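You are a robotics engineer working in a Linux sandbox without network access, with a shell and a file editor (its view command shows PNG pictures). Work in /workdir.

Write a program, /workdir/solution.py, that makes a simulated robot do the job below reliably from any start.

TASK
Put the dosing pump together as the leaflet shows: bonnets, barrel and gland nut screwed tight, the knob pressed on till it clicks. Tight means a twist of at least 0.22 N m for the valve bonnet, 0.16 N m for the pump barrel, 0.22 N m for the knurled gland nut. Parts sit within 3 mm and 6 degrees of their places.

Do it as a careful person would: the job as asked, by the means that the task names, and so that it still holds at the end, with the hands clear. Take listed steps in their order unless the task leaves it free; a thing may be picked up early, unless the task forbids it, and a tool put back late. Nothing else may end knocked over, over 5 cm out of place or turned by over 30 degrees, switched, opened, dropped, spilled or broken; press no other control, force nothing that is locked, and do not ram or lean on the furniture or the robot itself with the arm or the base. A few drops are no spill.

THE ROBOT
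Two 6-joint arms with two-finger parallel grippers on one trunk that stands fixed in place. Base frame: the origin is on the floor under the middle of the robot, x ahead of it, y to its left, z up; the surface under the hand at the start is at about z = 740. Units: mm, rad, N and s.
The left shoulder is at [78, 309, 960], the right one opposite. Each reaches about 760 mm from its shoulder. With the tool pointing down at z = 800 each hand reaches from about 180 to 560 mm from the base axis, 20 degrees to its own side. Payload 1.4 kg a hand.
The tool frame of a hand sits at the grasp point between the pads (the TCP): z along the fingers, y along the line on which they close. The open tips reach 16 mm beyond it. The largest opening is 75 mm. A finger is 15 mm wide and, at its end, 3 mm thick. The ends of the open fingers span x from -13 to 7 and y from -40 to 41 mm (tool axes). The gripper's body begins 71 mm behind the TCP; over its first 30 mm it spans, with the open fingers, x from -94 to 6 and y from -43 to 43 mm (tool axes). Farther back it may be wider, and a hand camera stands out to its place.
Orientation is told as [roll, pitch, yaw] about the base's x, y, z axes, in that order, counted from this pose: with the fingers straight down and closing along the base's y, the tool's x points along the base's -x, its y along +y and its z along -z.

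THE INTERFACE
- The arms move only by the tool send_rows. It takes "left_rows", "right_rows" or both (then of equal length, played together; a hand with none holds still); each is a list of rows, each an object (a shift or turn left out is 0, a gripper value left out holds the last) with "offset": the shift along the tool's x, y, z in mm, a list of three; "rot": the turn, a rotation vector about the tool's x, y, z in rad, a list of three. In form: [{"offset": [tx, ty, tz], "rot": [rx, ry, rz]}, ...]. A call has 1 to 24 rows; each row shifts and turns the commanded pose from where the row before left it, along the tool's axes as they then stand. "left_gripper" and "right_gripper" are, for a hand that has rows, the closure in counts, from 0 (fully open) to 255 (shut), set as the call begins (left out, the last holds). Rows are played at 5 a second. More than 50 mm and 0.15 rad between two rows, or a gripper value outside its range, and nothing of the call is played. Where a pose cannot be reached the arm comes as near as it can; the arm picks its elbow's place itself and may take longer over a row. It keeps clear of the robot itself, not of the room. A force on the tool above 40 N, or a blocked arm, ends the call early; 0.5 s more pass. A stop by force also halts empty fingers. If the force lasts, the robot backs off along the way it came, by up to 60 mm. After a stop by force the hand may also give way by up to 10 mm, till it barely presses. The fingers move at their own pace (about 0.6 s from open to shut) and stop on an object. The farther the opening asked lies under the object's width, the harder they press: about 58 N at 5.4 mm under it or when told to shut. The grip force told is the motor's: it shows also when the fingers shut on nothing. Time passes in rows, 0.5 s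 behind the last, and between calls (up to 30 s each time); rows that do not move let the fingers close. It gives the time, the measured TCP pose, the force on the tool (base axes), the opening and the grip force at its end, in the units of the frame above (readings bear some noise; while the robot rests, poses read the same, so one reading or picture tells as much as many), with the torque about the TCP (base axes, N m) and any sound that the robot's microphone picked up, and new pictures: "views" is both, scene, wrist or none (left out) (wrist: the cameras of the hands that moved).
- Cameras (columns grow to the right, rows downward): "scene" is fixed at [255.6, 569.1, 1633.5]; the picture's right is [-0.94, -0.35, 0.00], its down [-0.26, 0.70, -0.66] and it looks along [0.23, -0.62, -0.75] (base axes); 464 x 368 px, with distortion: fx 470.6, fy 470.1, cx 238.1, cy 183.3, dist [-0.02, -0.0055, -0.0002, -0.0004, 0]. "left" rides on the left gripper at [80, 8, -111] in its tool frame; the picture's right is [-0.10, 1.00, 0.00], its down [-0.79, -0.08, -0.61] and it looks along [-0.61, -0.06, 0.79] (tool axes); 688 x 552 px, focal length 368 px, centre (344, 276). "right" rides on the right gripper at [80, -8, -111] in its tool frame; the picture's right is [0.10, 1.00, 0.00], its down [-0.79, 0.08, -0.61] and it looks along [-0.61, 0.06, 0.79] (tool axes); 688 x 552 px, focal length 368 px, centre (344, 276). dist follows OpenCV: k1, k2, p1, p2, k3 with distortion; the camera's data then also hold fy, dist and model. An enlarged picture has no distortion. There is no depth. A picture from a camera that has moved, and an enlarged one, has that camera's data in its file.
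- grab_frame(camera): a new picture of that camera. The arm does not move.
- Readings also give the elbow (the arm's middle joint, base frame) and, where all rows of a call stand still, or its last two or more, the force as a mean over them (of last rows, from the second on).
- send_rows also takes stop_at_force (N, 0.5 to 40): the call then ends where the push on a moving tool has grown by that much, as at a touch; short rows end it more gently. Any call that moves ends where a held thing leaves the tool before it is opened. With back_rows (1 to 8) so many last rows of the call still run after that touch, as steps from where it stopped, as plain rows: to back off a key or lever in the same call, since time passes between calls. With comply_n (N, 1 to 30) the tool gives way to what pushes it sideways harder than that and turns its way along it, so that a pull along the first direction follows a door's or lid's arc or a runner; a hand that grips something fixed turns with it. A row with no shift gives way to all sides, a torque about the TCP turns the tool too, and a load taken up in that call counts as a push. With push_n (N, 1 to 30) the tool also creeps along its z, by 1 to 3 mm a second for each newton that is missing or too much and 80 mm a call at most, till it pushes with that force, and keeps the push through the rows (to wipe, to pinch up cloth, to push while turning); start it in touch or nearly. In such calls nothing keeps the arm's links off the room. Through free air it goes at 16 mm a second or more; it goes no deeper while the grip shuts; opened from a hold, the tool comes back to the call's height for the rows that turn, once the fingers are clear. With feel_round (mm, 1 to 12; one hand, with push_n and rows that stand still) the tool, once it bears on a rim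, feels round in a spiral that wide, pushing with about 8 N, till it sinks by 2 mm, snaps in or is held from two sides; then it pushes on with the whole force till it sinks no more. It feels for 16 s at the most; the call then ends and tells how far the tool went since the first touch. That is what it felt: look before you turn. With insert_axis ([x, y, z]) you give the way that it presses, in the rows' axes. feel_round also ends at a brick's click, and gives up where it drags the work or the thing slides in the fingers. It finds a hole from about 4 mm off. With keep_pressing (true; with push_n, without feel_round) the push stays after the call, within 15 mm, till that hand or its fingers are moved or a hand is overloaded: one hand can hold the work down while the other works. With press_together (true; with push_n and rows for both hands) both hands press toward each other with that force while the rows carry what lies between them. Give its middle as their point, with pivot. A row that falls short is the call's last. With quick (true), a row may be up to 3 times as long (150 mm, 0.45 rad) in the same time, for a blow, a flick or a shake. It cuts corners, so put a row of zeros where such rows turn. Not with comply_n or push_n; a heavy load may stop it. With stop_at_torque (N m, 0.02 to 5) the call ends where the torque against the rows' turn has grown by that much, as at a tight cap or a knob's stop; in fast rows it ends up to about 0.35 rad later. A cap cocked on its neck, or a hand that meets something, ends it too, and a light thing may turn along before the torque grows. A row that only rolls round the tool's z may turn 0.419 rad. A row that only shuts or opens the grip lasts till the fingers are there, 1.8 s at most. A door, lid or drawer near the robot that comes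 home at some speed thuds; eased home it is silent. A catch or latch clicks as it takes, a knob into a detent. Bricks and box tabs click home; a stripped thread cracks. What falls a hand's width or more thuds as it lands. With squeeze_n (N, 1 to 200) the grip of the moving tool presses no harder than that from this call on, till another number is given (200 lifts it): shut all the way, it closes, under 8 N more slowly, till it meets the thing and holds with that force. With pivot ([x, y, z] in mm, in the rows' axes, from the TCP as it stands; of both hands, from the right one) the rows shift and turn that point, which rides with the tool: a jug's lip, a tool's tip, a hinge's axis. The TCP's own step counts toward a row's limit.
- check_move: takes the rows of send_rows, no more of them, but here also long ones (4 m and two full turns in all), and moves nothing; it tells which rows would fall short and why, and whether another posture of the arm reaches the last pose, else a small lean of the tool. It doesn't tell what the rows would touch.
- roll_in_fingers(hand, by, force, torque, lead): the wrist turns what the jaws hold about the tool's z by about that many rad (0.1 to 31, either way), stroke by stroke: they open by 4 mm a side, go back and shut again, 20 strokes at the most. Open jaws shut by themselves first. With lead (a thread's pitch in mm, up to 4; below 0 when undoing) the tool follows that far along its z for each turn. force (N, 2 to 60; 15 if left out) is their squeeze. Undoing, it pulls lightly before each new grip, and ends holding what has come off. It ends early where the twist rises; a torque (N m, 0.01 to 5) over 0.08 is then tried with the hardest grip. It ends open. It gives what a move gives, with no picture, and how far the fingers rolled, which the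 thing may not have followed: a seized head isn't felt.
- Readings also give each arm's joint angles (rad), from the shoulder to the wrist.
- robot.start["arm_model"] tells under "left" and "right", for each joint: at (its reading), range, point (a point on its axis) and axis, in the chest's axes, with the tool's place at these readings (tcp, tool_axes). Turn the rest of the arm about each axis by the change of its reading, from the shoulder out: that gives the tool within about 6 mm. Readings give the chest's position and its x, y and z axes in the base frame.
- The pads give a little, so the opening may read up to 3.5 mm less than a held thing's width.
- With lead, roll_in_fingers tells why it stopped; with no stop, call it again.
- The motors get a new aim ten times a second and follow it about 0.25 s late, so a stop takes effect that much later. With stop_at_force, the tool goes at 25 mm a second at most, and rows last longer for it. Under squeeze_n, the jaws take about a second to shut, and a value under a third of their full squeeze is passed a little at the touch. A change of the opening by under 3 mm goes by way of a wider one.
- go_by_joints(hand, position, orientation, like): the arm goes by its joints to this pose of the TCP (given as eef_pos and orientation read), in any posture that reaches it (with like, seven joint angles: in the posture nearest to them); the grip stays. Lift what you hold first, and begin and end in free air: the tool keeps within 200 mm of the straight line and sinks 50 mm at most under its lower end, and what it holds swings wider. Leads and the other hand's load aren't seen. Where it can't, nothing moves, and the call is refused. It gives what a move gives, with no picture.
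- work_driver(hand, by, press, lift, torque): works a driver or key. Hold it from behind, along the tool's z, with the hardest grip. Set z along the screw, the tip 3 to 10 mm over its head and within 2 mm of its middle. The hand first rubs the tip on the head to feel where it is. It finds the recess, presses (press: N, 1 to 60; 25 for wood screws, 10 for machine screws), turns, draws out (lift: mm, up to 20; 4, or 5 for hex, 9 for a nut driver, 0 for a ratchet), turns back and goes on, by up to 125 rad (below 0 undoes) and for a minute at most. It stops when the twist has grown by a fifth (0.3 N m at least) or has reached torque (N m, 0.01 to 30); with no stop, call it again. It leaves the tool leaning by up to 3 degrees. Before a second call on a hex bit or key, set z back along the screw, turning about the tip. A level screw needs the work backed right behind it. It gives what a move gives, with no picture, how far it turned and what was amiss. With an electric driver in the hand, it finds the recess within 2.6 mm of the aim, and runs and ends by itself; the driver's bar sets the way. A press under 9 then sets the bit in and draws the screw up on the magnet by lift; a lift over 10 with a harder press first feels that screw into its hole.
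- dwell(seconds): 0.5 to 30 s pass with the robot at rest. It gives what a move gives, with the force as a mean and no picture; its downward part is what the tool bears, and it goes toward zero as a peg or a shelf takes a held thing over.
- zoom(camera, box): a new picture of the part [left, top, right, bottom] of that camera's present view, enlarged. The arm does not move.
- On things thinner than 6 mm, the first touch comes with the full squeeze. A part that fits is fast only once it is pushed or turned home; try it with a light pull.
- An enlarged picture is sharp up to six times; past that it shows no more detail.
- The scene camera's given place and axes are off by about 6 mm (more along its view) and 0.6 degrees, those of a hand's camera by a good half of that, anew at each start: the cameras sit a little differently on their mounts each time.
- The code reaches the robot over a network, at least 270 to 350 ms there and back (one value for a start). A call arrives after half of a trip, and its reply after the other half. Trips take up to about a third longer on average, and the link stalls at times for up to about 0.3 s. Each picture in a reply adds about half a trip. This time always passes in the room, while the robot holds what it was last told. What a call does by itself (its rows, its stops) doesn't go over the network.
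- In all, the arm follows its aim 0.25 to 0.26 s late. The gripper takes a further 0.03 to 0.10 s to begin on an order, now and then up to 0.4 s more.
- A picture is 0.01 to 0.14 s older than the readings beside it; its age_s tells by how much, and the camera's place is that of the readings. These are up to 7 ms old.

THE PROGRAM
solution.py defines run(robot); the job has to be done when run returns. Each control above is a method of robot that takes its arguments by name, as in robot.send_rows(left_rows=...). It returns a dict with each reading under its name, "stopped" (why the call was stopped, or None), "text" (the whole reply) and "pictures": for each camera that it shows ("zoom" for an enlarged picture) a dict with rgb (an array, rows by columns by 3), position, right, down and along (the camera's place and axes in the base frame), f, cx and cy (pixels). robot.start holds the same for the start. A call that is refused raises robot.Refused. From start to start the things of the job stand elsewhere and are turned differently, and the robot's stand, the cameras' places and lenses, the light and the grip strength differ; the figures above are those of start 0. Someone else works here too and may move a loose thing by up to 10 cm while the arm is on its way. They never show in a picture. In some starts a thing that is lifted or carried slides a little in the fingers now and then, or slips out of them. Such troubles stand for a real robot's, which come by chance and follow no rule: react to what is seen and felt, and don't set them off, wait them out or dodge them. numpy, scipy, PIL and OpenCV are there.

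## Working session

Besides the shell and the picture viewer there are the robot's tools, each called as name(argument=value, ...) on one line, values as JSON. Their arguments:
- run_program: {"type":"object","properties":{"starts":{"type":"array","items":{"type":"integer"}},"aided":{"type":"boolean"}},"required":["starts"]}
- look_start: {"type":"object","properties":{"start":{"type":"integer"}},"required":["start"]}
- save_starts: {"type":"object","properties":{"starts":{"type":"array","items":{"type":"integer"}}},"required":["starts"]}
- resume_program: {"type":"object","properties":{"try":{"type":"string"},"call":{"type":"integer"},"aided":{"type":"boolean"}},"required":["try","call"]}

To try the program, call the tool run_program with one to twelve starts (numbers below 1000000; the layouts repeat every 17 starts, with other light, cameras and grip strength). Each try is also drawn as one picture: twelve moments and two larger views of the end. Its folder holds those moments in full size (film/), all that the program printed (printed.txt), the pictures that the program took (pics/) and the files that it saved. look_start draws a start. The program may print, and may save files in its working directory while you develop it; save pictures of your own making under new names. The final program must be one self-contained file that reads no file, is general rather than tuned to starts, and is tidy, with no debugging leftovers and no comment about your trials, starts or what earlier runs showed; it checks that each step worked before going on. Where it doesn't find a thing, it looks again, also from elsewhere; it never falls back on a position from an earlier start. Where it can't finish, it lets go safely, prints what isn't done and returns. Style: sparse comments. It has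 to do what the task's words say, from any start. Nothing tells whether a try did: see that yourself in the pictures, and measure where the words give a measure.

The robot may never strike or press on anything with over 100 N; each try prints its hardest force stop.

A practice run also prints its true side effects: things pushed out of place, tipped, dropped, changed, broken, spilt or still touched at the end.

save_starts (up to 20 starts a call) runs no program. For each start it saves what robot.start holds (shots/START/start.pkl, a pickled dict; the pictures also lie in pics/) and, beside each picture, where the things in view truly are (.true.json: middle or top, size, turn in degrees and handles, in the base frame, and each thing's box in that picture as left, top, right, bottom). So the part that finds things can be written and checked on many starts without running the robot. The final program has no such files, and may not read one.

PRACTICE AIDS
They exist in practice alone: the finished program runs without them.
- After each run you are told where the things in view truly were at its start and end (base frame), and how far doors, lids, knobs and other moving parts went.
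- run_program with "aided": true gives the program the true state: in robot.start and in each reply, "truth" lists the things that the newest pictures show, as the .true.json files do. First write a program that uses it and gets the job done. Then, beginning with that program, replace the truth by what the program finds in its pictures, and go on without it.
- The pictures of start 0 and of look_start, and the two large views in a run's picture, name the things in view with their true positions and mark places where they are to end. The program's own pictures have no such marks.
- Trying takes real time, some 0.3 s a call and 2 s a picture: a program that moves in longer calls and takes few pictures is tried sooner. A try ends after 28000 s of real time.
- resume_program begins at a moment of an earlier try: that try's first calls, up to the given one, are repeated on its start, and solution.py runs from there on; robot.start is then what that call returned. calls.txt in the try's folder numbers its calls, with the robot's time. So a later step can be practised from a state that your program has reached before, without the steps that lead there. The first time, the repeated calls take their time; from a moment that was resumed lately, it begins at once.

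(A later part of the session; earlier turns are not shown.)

```bash
cd /workdir; cat src/world.py src/scene.py
```

```text
class Rig:
    """An arm's true geometry: the chain of its readings, and the errors that the hand camera reveals."""
    # Joint offsets, sag under the hand's weight, gear play, shift of the shoulder, tilt of the camera.
    MEAN = np.r_[np.zeros(6), rad([0, 1, 2.5, 6.5, 9, 0]), rad([-.15, -.1, 0, 0, -.05, -.05]), np.zeros(3), rad([0, -.3, 0])]
    SPREAD = np.r_[rad([1.5, 1.5, 1.5, 2.5, 2.5, 2.5]), rad([.01, 1.5, 1.5, 2.5, 4, .01]), rad([.12] * 6), [8, 8, 6], rad([.3] * 3)]
    WOBBLE, STRAINED = np.r_[[.4] * 3, rad([.12] * 3)], np.r_[[4] * 3, rad([1.2] * 3)]

    def __init__(self, world, start, hand):
        self.world, self.slot = world, world.add(self.MEAN, self.SPREAD)
        self.chain = Chain(start["arm_model"][hand], np.array(start["chest position"]))
        self.told_mount = inv(read_pose(start, hand)) @ camera_pose(start["pictures"][hand])
        self.finger_mount = self.told_mount
        self.last = None

    @property
    def errors(self):
        return self.world.x[self.slot]

    @property
    def mount(self):
        tilt = pose(rot(self.errors[21:]), [0, 0, 0])
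        return tilt @ self.finger_mount

    def levers(self, q):
        T, points, axes = self.chain.fk(q, True)
        return (np.cross(apply(T, [-44, 0, -110])[..., None, :] - points, -UP) * axes).sum(-1) / 1000

    def bend(self, q, sense):
        """What the joints' true angles exceed their readings by."""
        return self.errors[:6] + self.errors[6:12] * self.levers(q) + self.errors[12:18] * sense

    def touch_up(self, q):
        """The leftover error seen in the newest picture, which holds only near its posture."""
        if self.last is None:
            return np.zeros(6)
        return np.multiply.outer(np.exp(-((q - self.last.q) ** 2).sum(-1) / .4 ** 2), self.last.wobble)

    def tool(self, q, sense=0):
        return twisted(shifted(self.chain.fk(q + self.bend(q, sense)), self.errors[18:21]), self.touch_up(q))

    def joints(self, T, sense=0):
        """The readings at which the tool truly has this pose, and the stretch of the elbow."""
        T = shifted(T, -self.errors[18:21])
        q = self.chain.ik(T)[0] - self.errors[:6]
        true, stretch = self.chain.ik(twisted(T, -self.touch_up(q)))
        return true - self.bend(true - self.bend(q, 0), sense), stretch

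    def linear(self, q, sense):
        """The tool's pose, and its shift and turn for each error term."""
        T, points, axes = self.chain.fk(q + self.bend(q, sense), True)
        turn = np.c_[np.cross(axes, T[:3, 3] - points), axes]
        twists = np.vstack([turn, turn * self.levers(q)[:, None], turn * sense[:, None], np.eye(6)[:3],
                            np.c_[np.zeros((3, 3)), T[:3, :3].T]])
        return shifted(T, self.errors[18:21]), twists


class Thing:
    def __init__(self, world, shape, middle, axis, floor, spread):
        """`floor` is the height of what it stands on, if that is known."""
        self.world, self.shape, self.kind, self.axis, self.floor = world, shape, shape.kind, axis, floor
        self.rest = None if floor is None else floor + shape.height / 2
        self.slot = world.add(middle, np.full(3, spread))
        self.size, self.evidence = shape.size, 0

    @property
    def middle(self):
        return self.world.x[self.slot]

    @property
    def bottom(self):
        return self.middle - self.axis * self.shape.height / 2

    def distance(self, P):
        d = P - self.bottom
        z = d @ self.axis
        return self.shape.distance(np.sqrt(np.maximum((d * d).sum(-1) - z * z, 0)), z)


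class Box:
    def __init__(self, T, half):
        self.T, self.half, self.middle, self.size = T, np.array(half, float), T[:3, 3], norm(half)

    def distance(self, P):
        d = np.abs((P - self.middle) @ self.T[:3, :3]) - self.half
        return norm(np.maximum(d, 0), axis=-1) + np.minimum(d.max(-1), 0)


class Look:
    def __init__(self, rig, q, sense, view):
        self.rig, self.q, self.sense, self.view = rig, q, sense, view
        self.sights, self.wobble, self.spread = [], np.zeros(6), Rig.WOBBLE

    @property
    def camera(self):
        return twisted(self.rig.linear(self.q, self.sense)[0], self.wobble) @ self.rig.mount


class World:
    """Least squares over the arms' errors and the places of the things, from all pictures so far."""
    OPEN = 16

    def __init__(self):
        self.x, self.H, self.b = np.zeros(0), np.zeros((0, 0)), np.zeros(0)
        self.covariance, self.looks, self.standing = np.zeros((0, 0)), [], []

    def add(self, mean, spread):
        n, weight = len(self.x), 1 / np.square(spread)
        self.x, self.b = np.r_[self.x, mean], np.r_[self.b, weight * mean]
        self.H, self.covariance = block_diag(self.H, np.diag(weight)), block_diag(self.covariance, np.diag(1 / weight))
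        return slice(n, len(self.x))

    def thing(self, shape, middle, axis=UP, floor=None, spread=100):
        thing = Thing(self, shape, middle, axis, floor, spread)
        if floor is not None:
            self.standing.append(thing)
        return thing

    def residuals(self, look, sights):
        T, twists = look.rig.linear(look.q, look.sense)
        C = T @ look.rig.mount
        R, misses, motions = C[:3, :3].T, [], []
        J = np.zeros((6 * len(sights), len(self.x)))
        for k, (thing, sight) in enumerate(sights):
            misses += [sight.middle - R @ (thing.middle - C[:3, 3]), (sight.axis - R @ thing.axis) * (thing.axis[2] == 1)]
            motions.append(np.block([[-R, R @ skew(thing.middle - T[:3, 3])], [0 * R, R @ skew(thing.axis) * (thing.axis[2] == 1)]]))
            J[6 * k:6 * k + 3, thing.slot] = R
        A = np.vstack(motions)
        J[:, look.rig.slot] = A @ twists.T
        return np.concatenate(misses), J, A * look.spread

    def mismatch(self, look, thing, sight):
        r, J, A = self.residuals(look, [(thing, sight)])
        return r @ np.linalg.solve(J @ self.covariance @ J.T + A @ A.T + sight.covariance, r)

    def doubt(self, look, thing):
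        """How far the thing may be from where this picture should show it, across the line of sight."""
        _, J, A = self.residuals(look, [(thing, Sight(None, thing.middle, thing.axis, None, 0))])
        across = skew(unit(apply(inv(look.camera), thing.middle)))
        return np.sqrt(np.linalg.eigvalsh(across @ (J @ self.covariance @ J.T + A @ A.T)[:3, :3] @ across.T)[-1])

    def normal(self, look, trust):
        r, J, A = self.residuals(look, look.sights)
        scale = np.ones(len(look.sights))
        for _ in range(1 if trust else 3):
            W = np.linalg.inv(block_diag(*[s.covariance * k for (_, s), k in zip(look.sights, scale)]) + A @ A.T)
            wobble = A.T @ W @ r
            left = (r - A @ wobble).reshape(-1, 6)
            scale = [1 + e @ np.linalg.solve(s.covariance, e) / 10 for e, (_, s) in zip(left, look.sights)]
        look.wobble = wobble * look.spread
        H = J.T @ W @ J
        return H, J.T @ W @ r + H @ self.x

    def see(self, look, thing, sight):
        look.sights.append((thing, sight))
        if look not in self.looks:
            self.looks.append(look)

    def solve(self, rounds=3):
        while len(self.looks) > self.OPEN:
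            H, b = self.normal(self.looks.pop(0), False)
            self.H, self.b = self.H + H, self.b + b
        for k in range(rounds):
            H, b = self.H.copy(), self.b.copy()
            for thing in self.standing:
                z = thing.slot.stop - 1
                weight = 1 / (.3 ** 2 + (self.x[z] - thing.rest) ** 2 * (k > 0) / 3)
                H[z, z] += weight
                b[z] += weight * thing.rest
            for look in self.looks:
                more = self.normal(look, k == 0)
                H, b = H + more[0], b + more[1]
            self.covariance = np.linalg.inv(H)
            self.x = self.covariance @ b
        for look in self.looks:
            self.normal(look, False)
            if look.spread is Rig.WOBBLE:
                look.rig.last = look


COUNT = {"nut": 1, "barrel": 1, "bush": 1, "ring": 1, "knob": 1, "piston": 1, "boss": 1, "bonnet": 2, "seat": 2,
         "poppet": 2, "port": 2, "spring": 2}
DECK, SPACING = 779.5, 78.0


def quality(view, sight):
    edges, paint, halo = view.scores(sight.shape, sight.middle[None], sight.axis, 200)[0]
    return sight.score + .3 * edges + .3 * paint - (0 if sight.shape.paint == "grey" else .3 * halo)


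class Scene(World):
    def __init__(self):
        super().__init__()
        self.things, self.boxes, self.leaflet, self.tray = [], [], None, None

    def of(self, kind):
        return [thing for thing in self.things if thing.kind == kind]

    def forget(self, thing):
        self.things.remove(thing)

    def unhidden(self, look, thing, lower=0):
        """A test of which points about the thing's middle, in the camera's axes, have nothing before them."""
        C, middle = look.camera, thing.middle
        start = max(1, -lower)
        way, tests = unit(C[:3, 3] - middle), []
        for solid in self.things + self.boxes:
            along = (solid.middle - middle) @ way
            if solid is not thing and norm(solid.middle - middle - max(along, 0) * way) < solid.size + thing.size:
                reach = solid.size + thing.size
                tests.append((solid, np.arange(max(start, along - reach), along + reach, 1 + solid.size / 40)[:, None]))

        def clear(P):
            P = (P @ C[:3, :3].T + middle)[..., None, :]
            rays = unit(C[:3, 3] - P)
            return np.all([solid.distance(P + steps * rays).min(-1, initial=1) > .2 for solid, steps in tests], 0)
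        return clear

    def locate(self, look, thing, slack):
        """Look for a thing round the place where the picture should show it."""
        C, shape = look.camera, thing.shape
        middle, axis, clear = apply(inv(C), thing.middle), thing.axis @ C[:3, :3], self.unhidden(look, thing)
        if middle[2] < 40 or not look.view.shows(look.view.pixel(middle + shape.radius * ROSE)).any():
            return None
        if thing.kind == "spring":
            if look.view.f / middle[2] < 2:
                return None
            return fit_coil(look.view, middle, axis, slack, lambda P: clear(P - middle))
        if slack > 2:
            coarse = look.view.reduced(middle[2], 1)
            grid = np.linspace(-slack, slack, int(min(slack, 25)) * 2 + 1)
            places = middle + np.stack(np.meshgrid(grid, grid, 0), -1).reshape(-1, 3)
            middle = places[merit(shape, coarse.scores(shape, places, axis, 90)).argmax()]
        sight = look.view.reduced(middle[2], 2).refine(shape, middle, axis, 2, clear=clear)
        return look.view.reduced(middle[2], 5).refine(shape, sight.middle, axis, .4, clear=clear)

    def discover(self, look, shape, floor, count, trust):
        """Sights of upright parts anywhere in the picture; `trust` is how much their size and tilt may be off."""
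        C = look.camera
        up, drop = C[2, :3], C[2, 3] - floor - shape.height / 2
        view = look.view.reduced(drop, 1.2)
        for _, middle in candidates(view, shape, up, drop, up, count, lambda P: self.in_workspace(apply(C, P))):
            sight = view.refine(shape, middle, up, 3, tilt=trust / 2, depth=trust / 2)
            off = np.hypot(-sight.middle @ up / drop - 1, norm(sight.axis - up) / 2) / trust
            yield sight._replace(score=quality(view, sight) - .04 * off ** 2)

    def settle(self, look, sight):
        """Add a part in whatever pose it has, resting on what is under it."""
        C, shape = look.camera, sight.shape
        middle, axis = apply(C, sight.middle), C[:3, :3] @ sight.axis
        if shape.kind == "spring" and axis[2] < 0:
            axis = -axis
        axis = UP if axis[2] > .97 else axis
        ray = unit(middle - C[:3, 3])
        places = middle + np.arange(-25, 25, .5)[:, None] * ray
        points = part_points(shape, np.zeros(3), axis)
        gaps = np.min([(places[:, None] + points)[..., 2] - TABLE] + [box.distance(places[:, None] + points) for box in self.boxes], 0).min(1)
        middle = places[(np.abs(gaps) + .1 * norm(places - middle, axis=1)).argmin()]
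        floor = min((TABLE, TABLE + 3, TABLE + 8, TABLE + 18, DECK), key=lambda z: abs(z + shape.height / 2 - middle[2]))
        thing = self.thing(shape, middle, axis, floor if axis is UP else None, 1.5)
        self.things.append(thing)
        self.see(look, thing, sight)
        self.solve()
        return thing

    def in_workspace(self, P):
        inside = (P[..., 0] > 100) & (P[..., 0] < 900) & (np.abs(P[..., 1]) < 900)
        if self.leaflet is None:
            return inside
        x, y, _ = np.moveaxis(apply(inv(self.leaflet), P), -1, 0)
        return inside & ((x < -10) | (np.abs(y) > 215))

    def match(self, look, sights):
        """The largest set of pairs of a known thing and a sight that one error of the camera explains."""
        pairs = [(thing, sight) for sight in sights for thing in self.of(sight.shape.kind)]
        if not pairs:
            return []
        r, J, A = self.residuals(look, pairs)
        S = J @ self.covariance @ J.T + A @ A.T + 2 * block_diag(*[sight.covariance for _, sight in pairs])

        def cost(chosen):
            i = (6 * np.array(chosen)[:, None] + np.arange(6)).ravel()
            return r[i] @ np.linalg.solve(S[np.ix_(i, i)], r[i])

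        best, most = [], 0
        for first in range(len(pairs)):
            chosen = [first]
            while True:
                free = [k for k, (thing, sight) in enumerate(pairs)
                        if all(thing is not pairs[j][0] and sight is not pairs[j][1] for j in chosen)]
                least, k = min([(cost(chosen + [k]), k) for k in free], default=(np.inf, 0))
                if least > cost(chosen) + 25:
                    break
                chosen.append(k)
            value = 30 * len(chosen) - cost(chosen) + .3 * cost([first])
            if value > most:
                best, most = chosen, value
        return [pairs[k] for k in best]

    def sights_in(self, look, kinds, trust):
        found = [sight for kind in kinds for sight in self.discover(look, SHAPES[kind], floor_of(kind), COUNT[kind] + 2, trust)]
        sights = []
        for sight in sorted(found, key=lambda s: -s.score - .15 * (s.shape.kind == "piston")):
            if sight.score > .82 and all(norm(np.cross(unit(sight.middle), s.middle)) > .8 * s.shape.radius for s in sights):
                sights.append(sight)
        return sights

    def take_in(self, look, sights):
        """Match what a wide picture shows with the things known so far; the rest is new."""
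        pairs = self.match(look, sights)
        for sight in sights:
            if all(sight is not other for _, other in pairs):
                self.things.append(self.thing(sight.shape, apply(look.camera, sight.middle), UP, floor_of(sight.shape.kind)))
                pairs.append((self.things[-1], sight))
        for thing, sight in pairs:
            self.see(look, thing, sight)
            thing.evidence += sight.score - .8
        self.solve()

    def make_sense(self, looks):
        """Find the things twice: the first round also corrects the cameras' places, the second relies on them."""
        for trust in (.08, .03):
            todo = [(look, self.sights_in(look, [kind for kind in COUNT if kind != "spring"], trust)) for look in looks]
            for look in looks:
                look.sights = []
            self.things, self.looks = [], []
            self.solve(1)
            while todo:
                k = np.argmax([100 * len(self.match(look, sights)) + len(sights) for look, sights in todo])
                self.take_in(*todo.pop(k))
            self.find_furniture(looks)
        self.choose()
        for look in looks:
            look.sights = [(thing, sight) for thing, sight in look.sights if thing in self.things]
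        self.looks = [look for look in looks if look.sights]
        for look in looks:
            self.track(look)
        self.find_furniture(looks)

    def choose(self):
        """Keep the best of each kind, and the three ports that lie in a row."""
        found, self.things = self.things, []
        bosses, ports = ([thing for thing in found if thing.kind == kind] for kind in ("boss", "port"))
        rows = [(b.middle[:2], p.middle[:2]) for b in bosses for p in ports]
        rows += [((p.middle[:2] + q.middle[:2]) / 2, p.middle[:2]) for p in ports for q in ports]
        rows = [(b, p, 2 * b - p) for b, p in rows if abs(norm(p - b) - SPACING) < 5]
        if rows:
            row = max(rows, key=lambda row: sum(t.evidence for t in bosses + ports for p in row if norm(t.middle[:2] - p) < 7))
            for kind, p in zip(("boss", "port", "port"), row):
                self.things.append(self.thing(SHAPES[kind], np.r_[p, DECK + SHAPES[kind].height / 2], UP, DECK, 3))
        for thing in sorted(found, key=lambda t: -t.evidence):
            apart = all(norm((thing.middle - t.middle)[:2]) > .8 * (thing.shape.radius + t.shape.radius) for t in self.things)
            if thing.floor == TABLE and apart and len(self.of(thing.kind)) < COUNT[thing.kind] and self.in_workspace(thing.middle):
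                self.things.append(thing)

    def track(self, look, things=None):
        """Correct the places of the camera and of known things by a picture; gives the things that it confirms."""
        for thing in sorted(self.things if things is None else things, key=lambda t: -t.size):
            if all(thing is not seen for seen, _ in look.sights):
                sight = self.locate(look, thing, np.clip(3 * self.doubt(look, thing), 1.5, 25))
                log("      track", thing.kind, sight.score, round(self.mismatch(look, thing, sight)), sight.middle - apply(inv(look.camera), thing.middle)) if sight else 0
                if sight is not None and sight.score > LEAST.get(thing.kind, .5) and self.mismatch(look, thing, sight) < 60:
                    self.see(look, thing, sight)
        self.solve()
        return [thing for thing, _ in look.sights]

    def find_furniture(self, looks):
        """The leaflet, the pump's body and the tray beside it, as obstacles."""
        plan, along = Plan(looks), np.linspace(-195, 195, 27)
        self.leaflet = plan.fit([("white", [(x, y) for x in (4, 14) for y in along]),
                                 ("table", [(x, y) for x in (-4, -14) for y in along]),
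                                 ("table", [(0, y) for y in (-240, -220, 220, 240)] * 2)])
        self.boxes, self.screws = [], []
        if self.leaflet is not None:
            self.boxes.append(Box(self.leaflet @ pose(rot(rad([0, 27, 0])), [103, 0, 115]), [40, 210, 152]))
        if self.pump is not None:
            tops = CORNERS * [88, 50, 0]
            trays = [self.pump @ pose(np.eye(3), corner * [270, 19.5, 0]) for corner in CORNERS]
            self.tray = max(trays, key=lambda T: plan.read("black", apply(T, np.r_[tops, .9 * tops, 1.1 * tops])).mean())
            self.boxes += [Box(self.tray, [107, 65, 3]), Box(self.tray, [88, 50, 18]), Box(self.pump, [130, 46, 8]),
                           Box(self.pump, [104, 30, DECK - TABLE])]
            self.screws = np.r_[apply(self.tray, CORNERS * [98, 57, 0] + 6 * UP), apply(self.pump, CORNERS * [123, 38, 0] + 11 * UP)]

    @property
    def pump(self):
        if len(self.of("port")) == 2 and len(self.of("boss")) == 1:
            a, b = (port.middle for port in self.of("port"))
            return pose(rot(np.arctan2(*(a - b)[1::-1]) * UP), np.r_[(a + b)[:2] / 2, TABLE])

    def glints(self, looks):
        """Places where a spring may be, the likeliest first."""
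        places, values = [], []
        for look in looks:
            C, view = look.camera, look.view
            up, drop = C[2, :3], C[2, 3] - TABLE - 12
            for value, middle in candidates(view, SHAPES["spring"], up, drop, up, 14, lambda P: self.in_workspace(apply(C, P))):
                p = apply(C, middle)
                ray = p + np.arange(-10, 150, 3.)[:, None] * unit(C[:3, 3] - p)
                if all(thing.distance(ray).min() > 3 for thing in self.things) and all(norm(ray - s, axis=1).min() > 7 for s in self.screws):
                    places.append(p)
                    values.append(value)
        places, values = np.reshape(places, (-1, 3)), np.array(values)
        near = norm(places[:, None] - places, axis=-1) < 12
        support = (near @ values ** 2) ** .5
        return [places[near[i]].mean(0) for i in peaks(places, support, 14, 12, 0)]


class Plan:
    """The table from above, in colour classes, as the pictures show it."""
    CORNER, CELL = np.array([60., -960]), 1.5

    def __init__(self, looks):
        cells = np.stack(np.meshgrid(np.arange(680), np.arange(1280), indexing="ij"), -1)
        P = np.concatenate([self.CORNER + cells * self.CELL, np.full((680, 1280, 1), TABLE + 1.5)], -1)
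        sums, count = dict.fromkeys(("white", "black", "table"), 0), 1e-3
        for look in looks:
            Q = np.float32(apply(inv(look.camera), P))
            uv = look.view.pixel(Q)
            weight = look.view.shows(uv) * (Q[..., 2] > 0) * (300 / norm(Q, axis=-1)) ** 4
            count = count + weight
            for name in sums:
                sums[name] = sums[name] + weight * cv2.remap(look.view.map(name), np.float32(uv), None, cv2.INTER_LINEAR)
        self.maps = {name: np.float32((total + 3e-4) / count) for name, total in sums.items()}

    def read(self, name, P):
        return sample(self.maps[name], ((P[..., :2] - self.CORNER) / self.CELL)[..., ::-1])

    def fit(self, pattern):
        """The pose on the table at which each group of points shows its colour class, if there is one."""
        best, spans, counts = np.array([650., 0, 0]), np.array([300, 600, 1.3]), (41, 61, 27)
        for blur in (5, 2, 1, .5):
            grid = best + np.stack(np.meshgrid(*[np.linspace(-s, s, n) for s, n in zip(spans, counts)]), -1).reshape(-1, 3)
            at, turned, score = np.complex64(grid[:, 0] + 1j * grid[:, 1]), np.complex64(np.exp(1j * grid[:, 2])), 0
            for name, points in pattern:
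                image = cv2.GaussianBlur(self.maps[name], (0, 0), blur)
                for x, y in points:
                    p = (at + turned * complex(x, y) - complex(*self.CORNER)) / self.CELL
                    score = score + sample(image, np.stack([p.imag, p.real], -1))
            best, spans, counts = grid[score.argmax()], 3 * spans / np.subtract(counts, 1), (13, 13, 13)
        if score.max() > .6 * sum(len(points) for _, points in pattern):
            return pose(rot(best[2] * UP), np.r_[best[:2], TABLE])


def floor_of(kind):
    return DECK if kind in ("port", "boss") else TABLE


ROSE = np.array([[0, 0, 0], [1, 0, 0], [0, 1, 0], [-1, 0, 0], [0, -1, 0]])
CORNERS = np.array([[1, 1, 0], [1, -1, 0], [-1, -1, 0], [-1, 1, 0]])
LEAST = {"spring": .36}
```

```bash
cd /workdir; cat src/arm.py src/plan.py
```

```text
# How far each joint trails its command while it moves.
FRICTION = rad([.37, 1.2, .7, .72, .68, .62])
ROW_SHIFT, ROW_TURN = 48, 0.145


class Trouble(Exception):
    """A step didn't work out."""


def steps_between(A, B, shift, turn):
    angle = rotvec(A[:3, :3].T @ B[:3, :3])
    n = int(np.ceil(max(norm(B[:3, 3] - A[:3, 3]) / shift, norm(angle) / turn, 1e-6)))
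    t = np.arange(1, n + 1)[:, None] / n
    return pose(A[:3, :3] @ rot(t * angle), A[:3, 3] + t * (B[:3, 3] - A[:3, 3]))


class Arm:
    def __init__(self, robot, world, hand):
        self.robot, self.world, self.hand = robot, world, hand
        self.rig = Rig(world, robot.start, hand)
        self.chain, self.side = self.rig.chain, 1 if hand == "left" else -1
        self.load = None
        self.sense, self.command, self.table = np.zeros(6), None, np.array([80., 108, 139])
        self.note(robot.start)

    def note(self, reply):
        self.reply, self.q = reply, self.chain.ik(read_pose(reply, self.hand))[0]
        self.width = reply[self.hand + "_gripper_width"]

    @property
    def pose(self):
        return self.rig.tool(self.q, self.sense)

    def anchor(self):
        """Rows are steps from the commanded pose; a move by the joints makes that pose known."""
        T = shifted(self.chain.fk(self.q), 2 * UP)
        angles = Rotation.from_matrix(T[:3, :3] @ DOWN).as_euler("xyz")
        self.note(self.robot.go_by_joints(hand=self.hand, position=T[:3, 3].tolist(), orientation=angles.tolist()))
        self.command = T

    def send(self, commands=(), still=1, opening=None, **options):
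        """Play commanded joint angles, one to a row."""
        if self.command is None:
            self.anchor()
        rows = []
        low, high = self.chain.range.T
        for goal in self.chain.fk(np.clip(np.reshape(commands, (-1, 6)), low + .01, high - .01)):
            for T in steps_between(self.command, goal, ROW_SHIFT, ROW_TURN):
                step = inv(self.command) @ T
                rows.append({"offset": step[:3, 3].tolist(), "rot": rotvec(step[:3, :3]).tolist()})
                self.command = T
        rows += [{}] * still
        if opening is not None:
            options[self.hand + "_gripper"] = int(round(255 * (1 - np.clip(opening / 75, 0, 1))))
        views = options.pop("views", "none")
        for part in np.array_split(np.arange(len(rows)), [*range(len(rows) % 24 or 24, len(rows), 24)]):
            last = part[-1] == len(rows) - 1
            self.note(self.robot.send_rows(**{self.hand + "_rows": [rows[i] for i in part]}, **options,
                                           views=views if last else "none"))
            if self.reply["stopped"] or "out of reach" in self.reply["text"]:
                self.command = None
                raise Trouble(f"the {self.hand} arm was stopped: {self.reply['stopped'] or 'out of reach'}")

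    def lead(self, path):
        """Commands that draw the joints along a path in spite of their friction."""
        commands, before = [], self.q
        for q in path:
            self.sense = np.clip(self.sense + (q - before) / rad(.08), -1, 1)
            commands.append(q + self.sense * FRICTION)
            before = q
        return np.array(commands)

    def paced(self, path, speed, final):
        """A joint path in steps of `speed` mm to a row that shorten to `final` at its end."""
        path = np.vstack([self.q, path])
        T = self.chain.fk(path)
        turns = norm(rotvec(T[:-1, :3, :3].transpose(0, 2, 1) @ T[1:, :3, :3]), axis=1)
        way = np.r_[0, np.cumsum(np.maximum(norm(np.diff(T[:, :3, 3], axis=0), axis=1), 300 * turns) + 1e-6)]
        left, step = [0], final
        while left[-1] < way[-1]:
            left.append(left[-1] + step)
            step = min(speed, 1.6 * step, max(speed / 3, (way[-1] - left[-1]) / 2))
        marks = way[-1] * (1 - np.array(left[-2::-1]) / left[-1])
        return np.stack([np.interp(marks, way, joint) for joint in path.T], 1)

    def follow(self, path, speed=40, final=4, **options):
        self.send(self.lead(self.paced(path, speed, final)), **options)

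    def lean_in(self, T, way):
        """A small tilt that, dying out on the way down to a pose, keeps every joint moving: none then sticks."""
        tilts = np.stack(np.meshgrid(0, 0, 0, *[rad([-2.5, 0, 2.5])] * 3), -1).reshape(-1, 6)
        moves = self.rig.joints(T)[0] - self.rig.joints(twisted(shifted(T, way * UP), tilts))[0]
        return tilts[(np.abs(moves) / [.4, 1, .8, 1, 1, 1]).min(1).argmax()]

    def carry_on(self, goals, speed, **options):
        """Go on through true poses in the same direction, with the lag that the joints have now."""
        lag = self.chain.ik(self.command)[0] - self.q
        path = np.vstack([self.line(goal, start) for start, goal in zip([self.pose] + goals, goals)])
        self.send(self.paced(path, speed, 1) + lag, **options)

    def line(self, T, start=None):
        """Joint angles along the straight way to a true pose."""
        return self.rig.joints(steps_between(self.pose if start is None else start, T, 3, .02), self.sense)[0]

    def look(self, box=None):
        """A picture from the hand camera at rest; with a box, an enlarged part of it."""
        if box is None:
            picture = self.robot.grab_frame(camera=self.hand)["pictures"][self.hand]
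        else:
            picture = self.robot.zoom(camera=self.hand, box=[int(n) for n in box])["pictures"]["zoom"]
        return self.develop(picture)

    def develop(self, picture):
        pixels = picture["rgb"][::4, ::4].reshape(-1, 3).astype(float)
        blue = pixels[(pixels[:, 2] > 1.35 * pixels[:, 0]) & (pixels[:, 2] > 60)]
        if len(blue) > .1 * len(pixels):
            self.table = np.median(blue, 0)
        view = View(picture["rgb"], picture["f"], np.array([picture["cx"], picture["cy"]]) - .5,
                    np.ones(picture["rgb"].shape[:2], np.uint8), self.table)
        view.free &= mask_fingers(view, inv(self.rig.mount), self.width, 1.2)
        q = self.chain.ik(camera_pose(picture) @ inv(self.rig.told_mount))[0]
        return Look(self.rig, q, self.sense.copy(), view)

    def glance(self):
        """The picture that came with the last move."""
        return self.develop(self.reply["pictures"][self.hand])

    def close_up(self, points, margin=8):
        """An enlarged picture of these points of the world."""
        lens = self.robot.start["pictures"][self.hand]
        h, w = lens["rgb"].shape[:2]
        P = apply(inv(self.pose @ self.rig.mount), points)
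        uv = P[:, :2] / P[:, 2:] * lens["f"] + [lens["cx"], lens["cy"]]
        half = np.ptp(uv, axis=0) / 2 + margin * lens["f"] / P[:, 2].min()
        half = np.array([w, h]) * np.clip((half / [w, h]).max(), 1 / 12, .5)
        middle = np.clip((uv.min(0) + uv.max(0)) / 2, half, [w, h] - half)
        return self.look(np.round(np.r_[middle - half, middle + half]))

    def find_fingers(self):
        """Place the camera on the hand by what it shows of the open fingers."""
        view = self.close_up(apply(self.pose, finger_edges(self.width)[0]), 14).view
        view.free[2:-2, 2:-2] = 1
        tool, score = fit_fingers(view, inv(self.rig.told_mount), 75)
        if score > .6:
            self.rig.finger_mount = inv(tool)
        return score > .6


# Where the fingertips end above a part's bottom, and the width between the pads there.
GRIP = {"seat": (8.8, 28), "poppet": (15, 19), "spring": (4, 14), "ring": (1.8, 39), "bush": (7.8, 38), "bonnet": (29, 30),
        "barrel": (42, 40), "nut": (6, 50), "piston": (68, 12), "knob": (5, 26)}
PINCH, RUN_UP = np.array([0, 0, 9.0]), 20
Load = namedtuple("Load", "shape middle axis")


def box_points(low, high, step):
    grid = np.stack(np.meshgrid(*[np.linspace(a, b, int((b - a) / step) + 2) for a, b in zip(low, high)]), -1).reshape(-1, 3)
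    return grid[((grid == low) | (grid == high)).any(1)]


BODY = np.vstack([box_points([-92, -44, -100], [6, 44, -64], 14), box_points([-80, -40, -200], [-8, 40, -100], 25),
                  box_points([0, -6, -140], [64, 6, -124], 16), box_points([68, -22, -136], [100, 22, -108], 14)])


def hand_points(width, load=None):
    """Points on the hand and on what it holds, in the tool's frame."""
    points = []
    for z in (15, 11, 6, 0, -7, -14, -22, -30, -40, -52, -62):
        near, far, thick = (np.interp(-z, -FINGER[:, 0], FINGER[:, k]) for k in (1, 2, 3))
        points += [(x, side * (width / 2 + y), z) for x in np.linspace(near, far, 3 + int(z < 0) + int(z < -25))
                   for y in (0, thick) for side in (1, -1)]
    return np.vstack([points, BODY] + ([] if load is None else [part_points(*load)]))


def part_points(shape, middle, axis):
    x, a = unit(np.cross(axis, [.3, .5, .2])), np.arange(10)[:, None] * np.pi / 5
    circle = np.cos(a) * x + np.sin(a) * np.cross(axis, x)
    return np.vstack([middle + (z - shape.height / 2) * axis + r * circle for r, z in shape.hull])


def clearances(T, points, solids):
    """The gaps at each tool pose between the points and the table and each solid; more is asked far from the tips."""
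    P, extra = apply(T, points), .07 * np.clip(norm(points - PINCH, axis=1) - 12, 0, 80)
    gaps = [(P[..., 2] - TABLE - extra).min(-1)]
    for solid in solids:
        near = np.abs(P - solid.middle).max(-1) < solid.size + 30
        if near.any():
            gap = np.full(near.shape, 99.)
            gap[near] = solid.distance(P[near])
            gaps.append((gap - extra).min(-1))
    return np.array(gaps)


def crowding(T, points, solids):
    gaps = clearances(T, points, solids)
    return np.where(gaps > 0, np.maximum(4 / (gaps.clip(0) + .7) - .25, 0), np.inf).sum(0)


def strain(arm, T):
    """The joint angles for tool poses, and a cost that grows toward the arm's limits and is infinite past them."""
    q, stretch = arm.rig.joints(T)
    low, high = arm.chain.range.T
    true = q + np.maximum(arm.rig.bend(q, 0), 0)
    room = np.degrees(np.minimum(q - low, high - true).min(-1))
    stretch = np.maximum(stretch, np.cos((q[..., 2] - arm.chain.zero[2]) / 2))
    near = np.minimum(norm(apply(T, [90, 0, -120])[..., :2] - arm.chain.base, axis=-1), norm(T[..., :2, 3] - arm.chain.base, axis=-1) - 60)
    chest = np.minimum(apply(T, [90, 0, -120])[..., 0], T[..., 0, 3])
    cost = 3 * ramp(stretch, .9, .995) ** 2 + 2 * ramp(room, 10, 1.5) ** 2 + 2 * ramp(near, 230, 170) + ramp(abs(q[..., 4] - np.pi / 2), .3, 1.3)
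    return q, np.where((room > 1.5) & (stretch < .995) & (near > 170) & (chest > 110), cost, np.inf)


def upright_load(shape, lean, higher=0, aside=0):
    """An upright part as the hand holds it when it takes it with that lean."""
    up = attitude(0, lean)[2]
    rise = GRIP[shape.kind][0] + higher + 6 * np.cos(lean) + 5.8 * abs(np.sin(lean))
    return Load(shape, PINCH + (shape.height / 2 - rise) * up + aside * attitude(0, lean)[0], up)


def carrying(load, middle, heading):
    """Tool poses that hold a load upright with its middle there."""
    forward = unit(np.cross([0, 1, 0], load.axis))
    R = rot(np.multiply.outer(heading, UP)) @ np.array([forward, np.cross(load.axis, forward), load.axis])
    return pose(R, middle - R @ load.middle)


def best_heading(arm, load, middle, rise, widths, solids, turn=0):
    """The cheapest heading to come down on a place from `rise` above it, and its cost; there it can go on by `turn`."""
    headings = np.arctan2(*(middle[:2] - arm.chain.base)[::-1]) + rad(np.arange(-100, 101, 5.))
    T = carrying(load, middle, headings)
    poses = [T, shifted(T, rise * UP)] + [carrying(load, middle, headings - turn)] * (turn > 0)
    cost = np.max([strain(arm, P)[1] for P in poses + [shifted(T, (rise + RUN_UP) * UP)]], 0)
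    cost += .2 * np.abs(np.linspace(-1, 1, len(headings)))
    ok = np.isfinite(cost)
    if ok.any():
        points = np.vstack([hand_points(width) for width in widths])
        cost[ok] += np.max([crowding(P[ok], points, solids) for P in poses + [shifted(T, 10 * UP)]], 0)
    return cost.min(), headings[cost.argmin()]


def route(arm, goal, solids):
    """A joint path to a tool pose, clear of the solids and as low as can be."""
    ends, points = np.array([arm.q, arm.rig.joints(goal)[0]]), hand_points(max(arm.width, 30), arm.load)
    best, widest = None, -np.inf
    for height, pull in [(height, pull) for pull in (0, 70, 150) for height in (0, 800, 830, 860, 890, 920, 950, 990)]:
        vias = [ends[0], raised(arm, ends[0], height, pull), raised(arm, ends[1], height, pull), ends[1]]
        path = np.vstack([np.linspace(a, b, int(norm(b - a) / .02) + 2) for a, b in zip(vias, vias[1:])])
        T = arm.rig.tool(path)
        gaps = clearances(T, points, solids).min(0)
        wanted = np.min([np.full(len(T), 16)] + [min(gaps[k], 16) - 1.5 + .15 * norm(T[:, :3, 3] - T[k, :3, 3], axis=1) for k in (0, -1)], 0)
        spare = (gaps - wanted).min() - 30 * np.isinf(strain(arm, T[5:-5])[1]).mean() if len(T) > 10 else (gaps - wanted).min()
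        if spare > widest:
            best, widest = path, spare
        if spare > -.5:
            break
    if widest < -12:
        raise Trouble(f"the {arm.hand} hand finds no free way")
    return best


def raised(arm, q, height, pull):
    """The posture lifted to a height and drawn toward the shoulder, leaning more where the arm needs it."""
    T = arm.rig.tool(q)
    out = unit(np.r_[T[:2, 3] - arm.chain.base, 0])
    pull = min(pull, max(0, norm(T[:2, 3] - arm.chain.base) - 330))
    place = T[:3, 3] + max(0, height - T[2, 3]) * UP - pull * out
    if norm(place - T[:3, 3]) < 1:
        return q
    options, cost = strain(arm, pose(rot(np.multiply.outer(rad(np.arange(0, 40, 3.)), np.cross(out, UP))) @ T[:3, :3], place))
    return options[(cost + .15 * np.arange(len(cost))).argmin()] if np.isfinite(cost).any() else q
```

```bash
cd /workdir; cat src/job.py src/dev.py ex8.py; cat lib.py pv.py
```

```text
# Survey poses: distance and bearing from the shoulder, height, lean, turn of the heading.
SURVEY = [(320, 45, 960, 0, -10), (455, 40, 1000, 24, 0), (455, 8, 1000, 24, 0), (455, -24, 1000, 24, 0),
          (320, -42, 960, 0, 10), (300, -5, 960, 0, 0)]
FLAT = np.array([[np.cos(a), np.sin(a), 0] for a in np.arange(12) * np.pi / 12])


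def level(v):
    return np.r_[v[:2], 0]


class Cell:
    """Both arms and the table: looking, taking and setting down."""

    def __init__(self, robot):
        self.scene = Scene()
        self.arms = [Arm(robot, self.scene, hand) for hand in ("right", "left")]
        self.parked = set()

    def solids(self, *but):
        return [solid for solid in self.scene.things + self.scene.boxes if solid not in but]

    def go(self, arm, T, **options):
        for other in self.arms:
            if other is not arm:
                self.park(other)
        self.parked.discard(arm)
        arm.follow(route(arm, T, self.solids()), **options)

    def park(self, arm):
        if arm not in self.parked:
            arm.follow(route(arm, pose(attitude(arm.side * 1.1, .1), [200, 570 * arm.side, 990]), self.solids()))
            self.parked.add(arm)

    def survey(self):
        looks = []
        for arm in self.arms:
            for distance, bearing, height, lean, turn in SURVEY:
                a = rad(bearing) * arm.side
                place = np.r_[arm.chain.base + distance * np.array([np.cos(a), np.sin(a)]), height]
                self.go(arm, pose(attitude(a + rad(turn) * arm.side, rad(lean)), place), still=4, opening=75, views="wrist")
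                picture = arm.reply["pictures"][arm.hand]
                if arm.rig.finger_mount is arm.rig.told_mount:
                    arm.find_fingers()
                looks.append(arm.develop(picture))
        self.scene.make_sense(looks)
        for place in self.scene.glints(looks):
            if len(self.scene.of("spring")) < 2:
                self.seek_spring(place)

    def viewpoint(self, place, pitch, bearing=0):
        """An arm and its pose for a look at a place from about that far off the vertical."""
        best = np.inf, None, None
        for arm in self.arms:
            heading = np.arctan2(*(place[:2] - arm.chain.base)[::-1]) + bearing
            for more, distance in [(more, distance) for more in rad([0, 10, 20, 30]) for distance in (270, 330)]:
                R = attitude(heading, pitch + more - rad(16))
                T = pose(R, place - distance * attitude(heading, pitch + more)[:, 2] - R @ arm.rig.mount[:3, 3])
                cost = strain(arm, T)[1] + 3 * crowding(T, hand_points(75), self.solids()) + 3 * more
                cost += distance / 300 + .5 * (arm in self.parked)
                if cost < best[0]:
                    best = cost, arm, T
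        if best[1] is None:
            raise Trouble("a place can't be looked at")
        return best[1:]

    def seek_spring(self, place):
        if any(norm(level(spring.middle - place)) < 12 for spring in self.scene.of("spring")):
            return
        arm, T = self.viewpoint(place, rad(12))
        self.go(arm, T, still=4, opening=75, views="wrist")
        self.scene.track(arm.glance())
        look = arm.close_up(place[None], 30)
        C, hint = look.camera, self.scene.thing(SHAPES["spring"], place)
        middle, clear = apply(inv(C), place), self.scene.unhidden(look, hint, -8)
        sight = fit_coil(look.view, middle, np.vstack([UP, FLAT]) @ C[:3, :3], 14, lambda P: clear(P - middle))
        sight = fit_coil(look.view, sight.middle, sight.axis, 2, lambda P: clear(P - middle))
        log("spring?", place, sight.score, apply(C, sight.middle), C[:3, :3] @ sight.axis)
        if sight.score > LEAST["spring"] and all(norm(apply(C, sight.middle) - t.middle) > 10 for t in self.scene.things):
            self.scene.settle(look, sight)

    def observe(self, arm, look, strained=False):
        """Update the scene and the pose of the load from a picture; gives the things seen."""
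        if strained:
            look.spread = Rig.STRAINED
        if arm.load is not None:
            self.check_load(arm, look)
        return self.scene.track(look)

    def check_load(self, arm, look):
        shape, middle, axis = arm.load
        M, view = arm.rig.mount, look.view
        guess = apply(inv(M), middle), axis @ M[:3, :3]
        if shape.kind == "spring":
            sight = fit_coil(view, *guess, 4)
        else:
            sight = view.reduced(140, 2).refine(shape, *guess, 2.5, depth=.02)
            sight = view.reduced(140, 5).refine(shape, sight.middle, sight.axis, .4, depth=.02)
        R = block_diag(M[:3, :3], M[:3, :3])
        miss = np.r_[apply(M, sight.middle) - middle, M[:3, :3] @ sight.axis - axis]
        log("   load", shape.kind, sight.score, miss[:3], np.degrees(miss[3:]))
        if sight.score > LEAST.get(shape.kind, .5):
            prior = np.diag(np.r_[.8, .3, .8, .03, .01, .03] ** 2)
            change = prior @ np.linalg.solve(prior + R @ sight.covariance @ R.T, miss)
            arm.load = Load(shape, middle + change[:3], unit(axis + change[3:]))
        view.hide(shape, apply(inv(M), arm.load.middle), arm.load.axis @ M[:3, :3])

    def choose_grip(self, thing, base, middle, rise, turn=0):
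        """The arm, hold and heading for taking a part that is to go to a place."""
        width, best = GRIP[thing.kind][1], (np.inf,)
        for arm in self.arms:
            for lean in rad(np.arange(-10, 60, 5)):
                load = upright_load(thing.shape, lean)
                there = best_heading(arm, load, middle, rise, [width + 8], self.solids(thing, *self.stack(base)), turn)[0]
                if there < best[0]:
                    here, heading = best_heading(arm, load, thing.middle, headroom(thing), [width + 14], self.solids(thing))
                    cost = here + there + .3 * (arm in self.parked) + .5 * abs(lean - rad(15))
                    if cost < best[0]:
                        best = cost, arm, load, heading
        log("grip", thing.kind, thing.middle, *((best[0], best[1].hand, np.degrees(np.arccos(-best[2].axis[2])), np.degrees(best[3])) if len(best) > 1 else ()))
        if len(best) == 1:
            raise Trouble(f"the {thing.kind} can't be reached")
        return best[1:]

    def hover(self, arm, T, **options):
        """Come slowly down to a pose and take a picture; the way further down is then rehearsed."""
        tilt = arm.lean_in(shifted(T, -RUN_UP * UP), RUN_UP)
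        self.go(arm, twisted(shifted(T, RUN_UP * UP), 2 * tilt), still=0, **options)
        arm.follow(arm.line(twisted(T, tilt)), 2, 1, still=3, views="wrist")
        return self.observe(arm, arm.glance())

    def take(self, arm, thing, load, heading):
        width, rise = GRIP[thing.kind][1], headroom(thing)
        if thing not in self.hover(arm, shifted(carrying(load, thing.middle, heading), rise * UP), opening=width + 14):
            raise Trouble(f"the {thing.kind} isn't where it was")
        T = carrying(load, thing.middle, heading)
        arm.carry_on([T], 3, still=3)
        log("  down", (inv(T) @ arm.pose)[:3, 3], arm.pose[:3, 3] - T[:3, 3])
        arm.send(still=5, opening=0)
        T = arm.pose
        log("  shut", arm.width, arm.reply[arm.hand + "_finger_force"])
        if abs(arm.width - width + 1) > 4:
            raise Trouble(f"the {thing.kind} isn't between the fingers")
        arm.load = Load(thing.shape, apply(inv(T), thing.middle) * [1, 0, 1], unit(thing.axis @ T[:3, :3] * [1, 0, 1]))
        self.scene.forget(thing)
        arm.follow(arm.line(shifted(T, 25 * UP)), 8, 4)

    def stack(self, base):
        return [thing for thing in self.scene.things if norm(level(thing.middle - base.middle)) < 8]

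    def stack_top(self, base):
        return max(thing.middle[2] + thing.shape.height / 2 for thing in self.stack(base))

    def lower(self, arm, base, height, turn=0):
        """Bring the load's bottom down to a height above the bottom of a thing, on its axis; gives what is left."""
        shape = arm.load.shape
        goal = lambda: base.bottom + (height + shape.height / 2) * UP
        rise = self.stack_top(base) + 12 - base.bottom[2] - height
        cost, heading = best_heading(arm, arm.load, goal(), rise, [arm.width + 8], self.solids(*self.stack(base)), turn)
        if np.isinf(cost):
            raise Trouble(f"the {shape.kind}'s place can't be reached")
        self.hover(arm, carrying(arm.load, goal() + rise * UP, heading))
        log("  hover", apply(arm.pose, arm.load.middle) - goal(), np.degrees(heading))
        T = carrying(arm.load, goal() - .5 * UP, heading)
        way = steps_between(arm.pose, shifted(T, max(0, rise - RUN_UP) * UP), 2, 1)
        way[:, :2, 3] += (T[:2, 3] - way[:, :2, 3]) * np.minimum(np.linspace(.2, 2, len(way)), 1)[:, None]
        arm.carry_on(list(way) + [T], 1.7, still=3, views="wrist")
        log("  reading", apply(arm.pose, arm.load.middle) - goal())
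        look = arm.glance()
        self.observe(arm, look, True)
        left = apply(look.camera @ inv(arm.rig.mount), arm.load.middle) - goal()
        log("  seen", left, arm.reply[arm.hand + "_ft_force"])
        return left

    def let_go(self, arm, middle):
        thing = self.scene.thing(arm.load.shape, middle, UP, None, 1.5)
        rise, arm.load = headroom(thing), None
        self.scene.things.append(thing)
        arm.send(still=3, opening=GRIP[thing.kind][1] + 9)
        arm.follow(arm.line(shifted(arm.pose, rise * UP)), 8, 4, still=4, views="wrist")
        seen = thing in self.observe(arm, arm.glance())
        log("  left", thing.kind, seen, thing.middle - middle, thing.bottom)
        return thing


def headroom(thing):
    return thing.shape.height - GRIP[thing.kind][0] + 22
import pickle, time, traceback, os
np.set_printoptions(precision=2, suppress=True, linewidth=200)
DUMPS, ROBOT = [], []


def log(*a):
    with open("log.txt", "a") as f:
        print(len(ROBOT[0].log) - 1, *["%.2f" % x if isinstance(x, (float, np.floating)) else x for x in a], file=f)


class Logged:
    def __init__(self, robot):
        self.robot, self.start, self.Refused, self.log = robot, robot.start, robot.Refused, []
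        self.keep("start", {}, robot.start)
        ROBOT.append(self)

    def keep(self, name, kw, r):
        e = {k: v for k, v in r.items() if k != "pictures"}
        e["pictures"] = {c: dict({k: v for k, v in p.items() if k != "rgb"}, jpg=cv2.imencode(".jpg", p["rgb"][..., ::-1], [1, 97, cv2.IMWRITE_JPEG_SAMPLING_FACTOR, cv2.IMWRITE_JPEG_SAMPLING_FACTOR_444])[1]) for c, p in (r.get("pictures") or {}).items()}
        self.log.append((name, kw, e))

    def save(self):
        pickle.dump(DUMPS, open("dumps.pkl", "wb"))
        pickle.dump(self.log, open("log.pkl", "wb"))

    def __getattr__(self, name):
        def call(**kw):
            r = getattr(self.robot, name)(**kw)
            self.keep(name, kw, r)
            return r
        return call


def _observe(self, arm, look, *a, _plain=Cell.observe, **kw):
    seen = _plain(self, arm, look, *a, **kw)
    DUMPS.append(dict(i=len(ROBOT[0].log) - 1, hand=arm.hand, C=look.camera, M=arm.rig.mount, width=arm.width, table=look.view.table,
                      load=arm.load and (arm.load.shape.kind, *arm.load[1:]), boxes=[(b.T, b.half) for b in self.scene.boxes], errors=arm.rig.errors.copy(),
                      things=[(t.kind, t.middle.copy(), t.axis, t in seen) for t in self.scene.things], wobble=look.wobble))
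    return seen
Cell.observe = _observe
def run(robot):
    robot = Logged(robot)
    try:
        c = Cell(robot); sc = c.scene
        c.survey()
        log([(t.kind, t.middle.round().tolist()) for t in sc.things])
        loose = lambda kind: [t for t in sc.of(kind) if t.floor is not None and t.axis is UP]
        def put(kind, base, height):
            thing = min(loose(kind), key=lambda t: norm(t.middle - base.middle))
            goal = lambda: base.bottom + (height + thing.shape.height / 2) * UP
            arm, load, heading = c.choose_grip(thing, base, goal(), c.stack_top(base) + 12 - base.bottom[2] - height)
            c.take(arm, thing, load, heading)
            c.lower(arm, base, height)
            return c.let_go(arm, goal())
        for port in sc.of("port"):
            try:
                seat = put("seat", port, 8)
                poppet = put("poppet", seat, 3)
                put("spring", poppet, 23)
            except Trouble as e:
                log("TROUBLE", e)
        boss = sc.of("boss")[0]
        put("ring", boss, 15.6)
        c.park(c.arms[0]); c.park(c.arms[1])
    except Exception:
        print(traceback.format_exc()[-700:])
    finally:
        robot.save()
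import sys,json,glob,pickle,time,os
def log(*a): pass
for _m in os.environ.get('MODS','kin shapes vision').split(): exec(compile(open(f'/workdir/src/{_m}.py').read(),f'src/{_m}.py','exec'))
np.set_printoptions(precision=2,suppress=True,linewidth=200)
def load(f):
    p=json.load(open(f[:-4]+'.json')); p['rgb']=cv2.imread(f)[...,::-1].copy(); return p
def campose(p):
    u,_,vt=np.linalg.svd(np.array([p['right'],p['down'],p['along']],float).T);return pose(u@vt,p['position'])
def rdg(r,h): return pose(Rotation.from_euler("xyz", r[h + "_orientation"]).as_matrix() @ DOWN, r[h + "_eef_pos"])
def sheet(ims,f,cols=4):
    ims=list(ims)+[ims[0]*0]*(-len(ims)%cols)
    cv2.imwrite(f,np.vstack([np.hstack(ims[i:i+cols]) for i in range(0,len(ims),cols)])[...,::-1])
def dots(im,uv,col=(0,255,0),r=12):
    for p in uv: cv2.circle(im,tuple(np.round(np.clip(p,-1e4,1e4)*16).astype(int)),r,col,-1,cv2.LINE_AA,4)
RUNS=sorted(glob.glob('/workdir/runs/00[78]_start*'),key=lambda s:int(s.split('start')[1]))
def unjpg(p):
    if 'rgb' not in p: p['rgb']=cv2.imdecode(p['jpg'],1)[...,::-1].copy()
    return p
def getlog(run):
    L=pickle.load(open(glob.glob(f'/workdir/runs/{run}/log.pkl')[0],'rb'))
    return L
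from lib import *
L=getlog(sys.argv[1]); cols=int(sys.argv[2]); w=int(sys.argv[3]); ims=[]
crop=eval(os.environ.get('CROP','None'))
for i in map(int,sys.argv[4:]):
    for c,p in L[i][2]['pictures'].items():
        im=unjpg(p)['rgb']
        if crop and c!='zoom': im=im[crop[1]:crop[3],crop[0]:crop[2]]
        ims.append(cv2.putText(cv2.resize(im,(w,w*4//5),interpolation=cv2.INTER_AREA if im.shape[1]>w else cv2.INTER_CUBIC),str(i),(2,14),0,.5,(255,255,0)))
sheet(ims,'v/a.png',cols)
```

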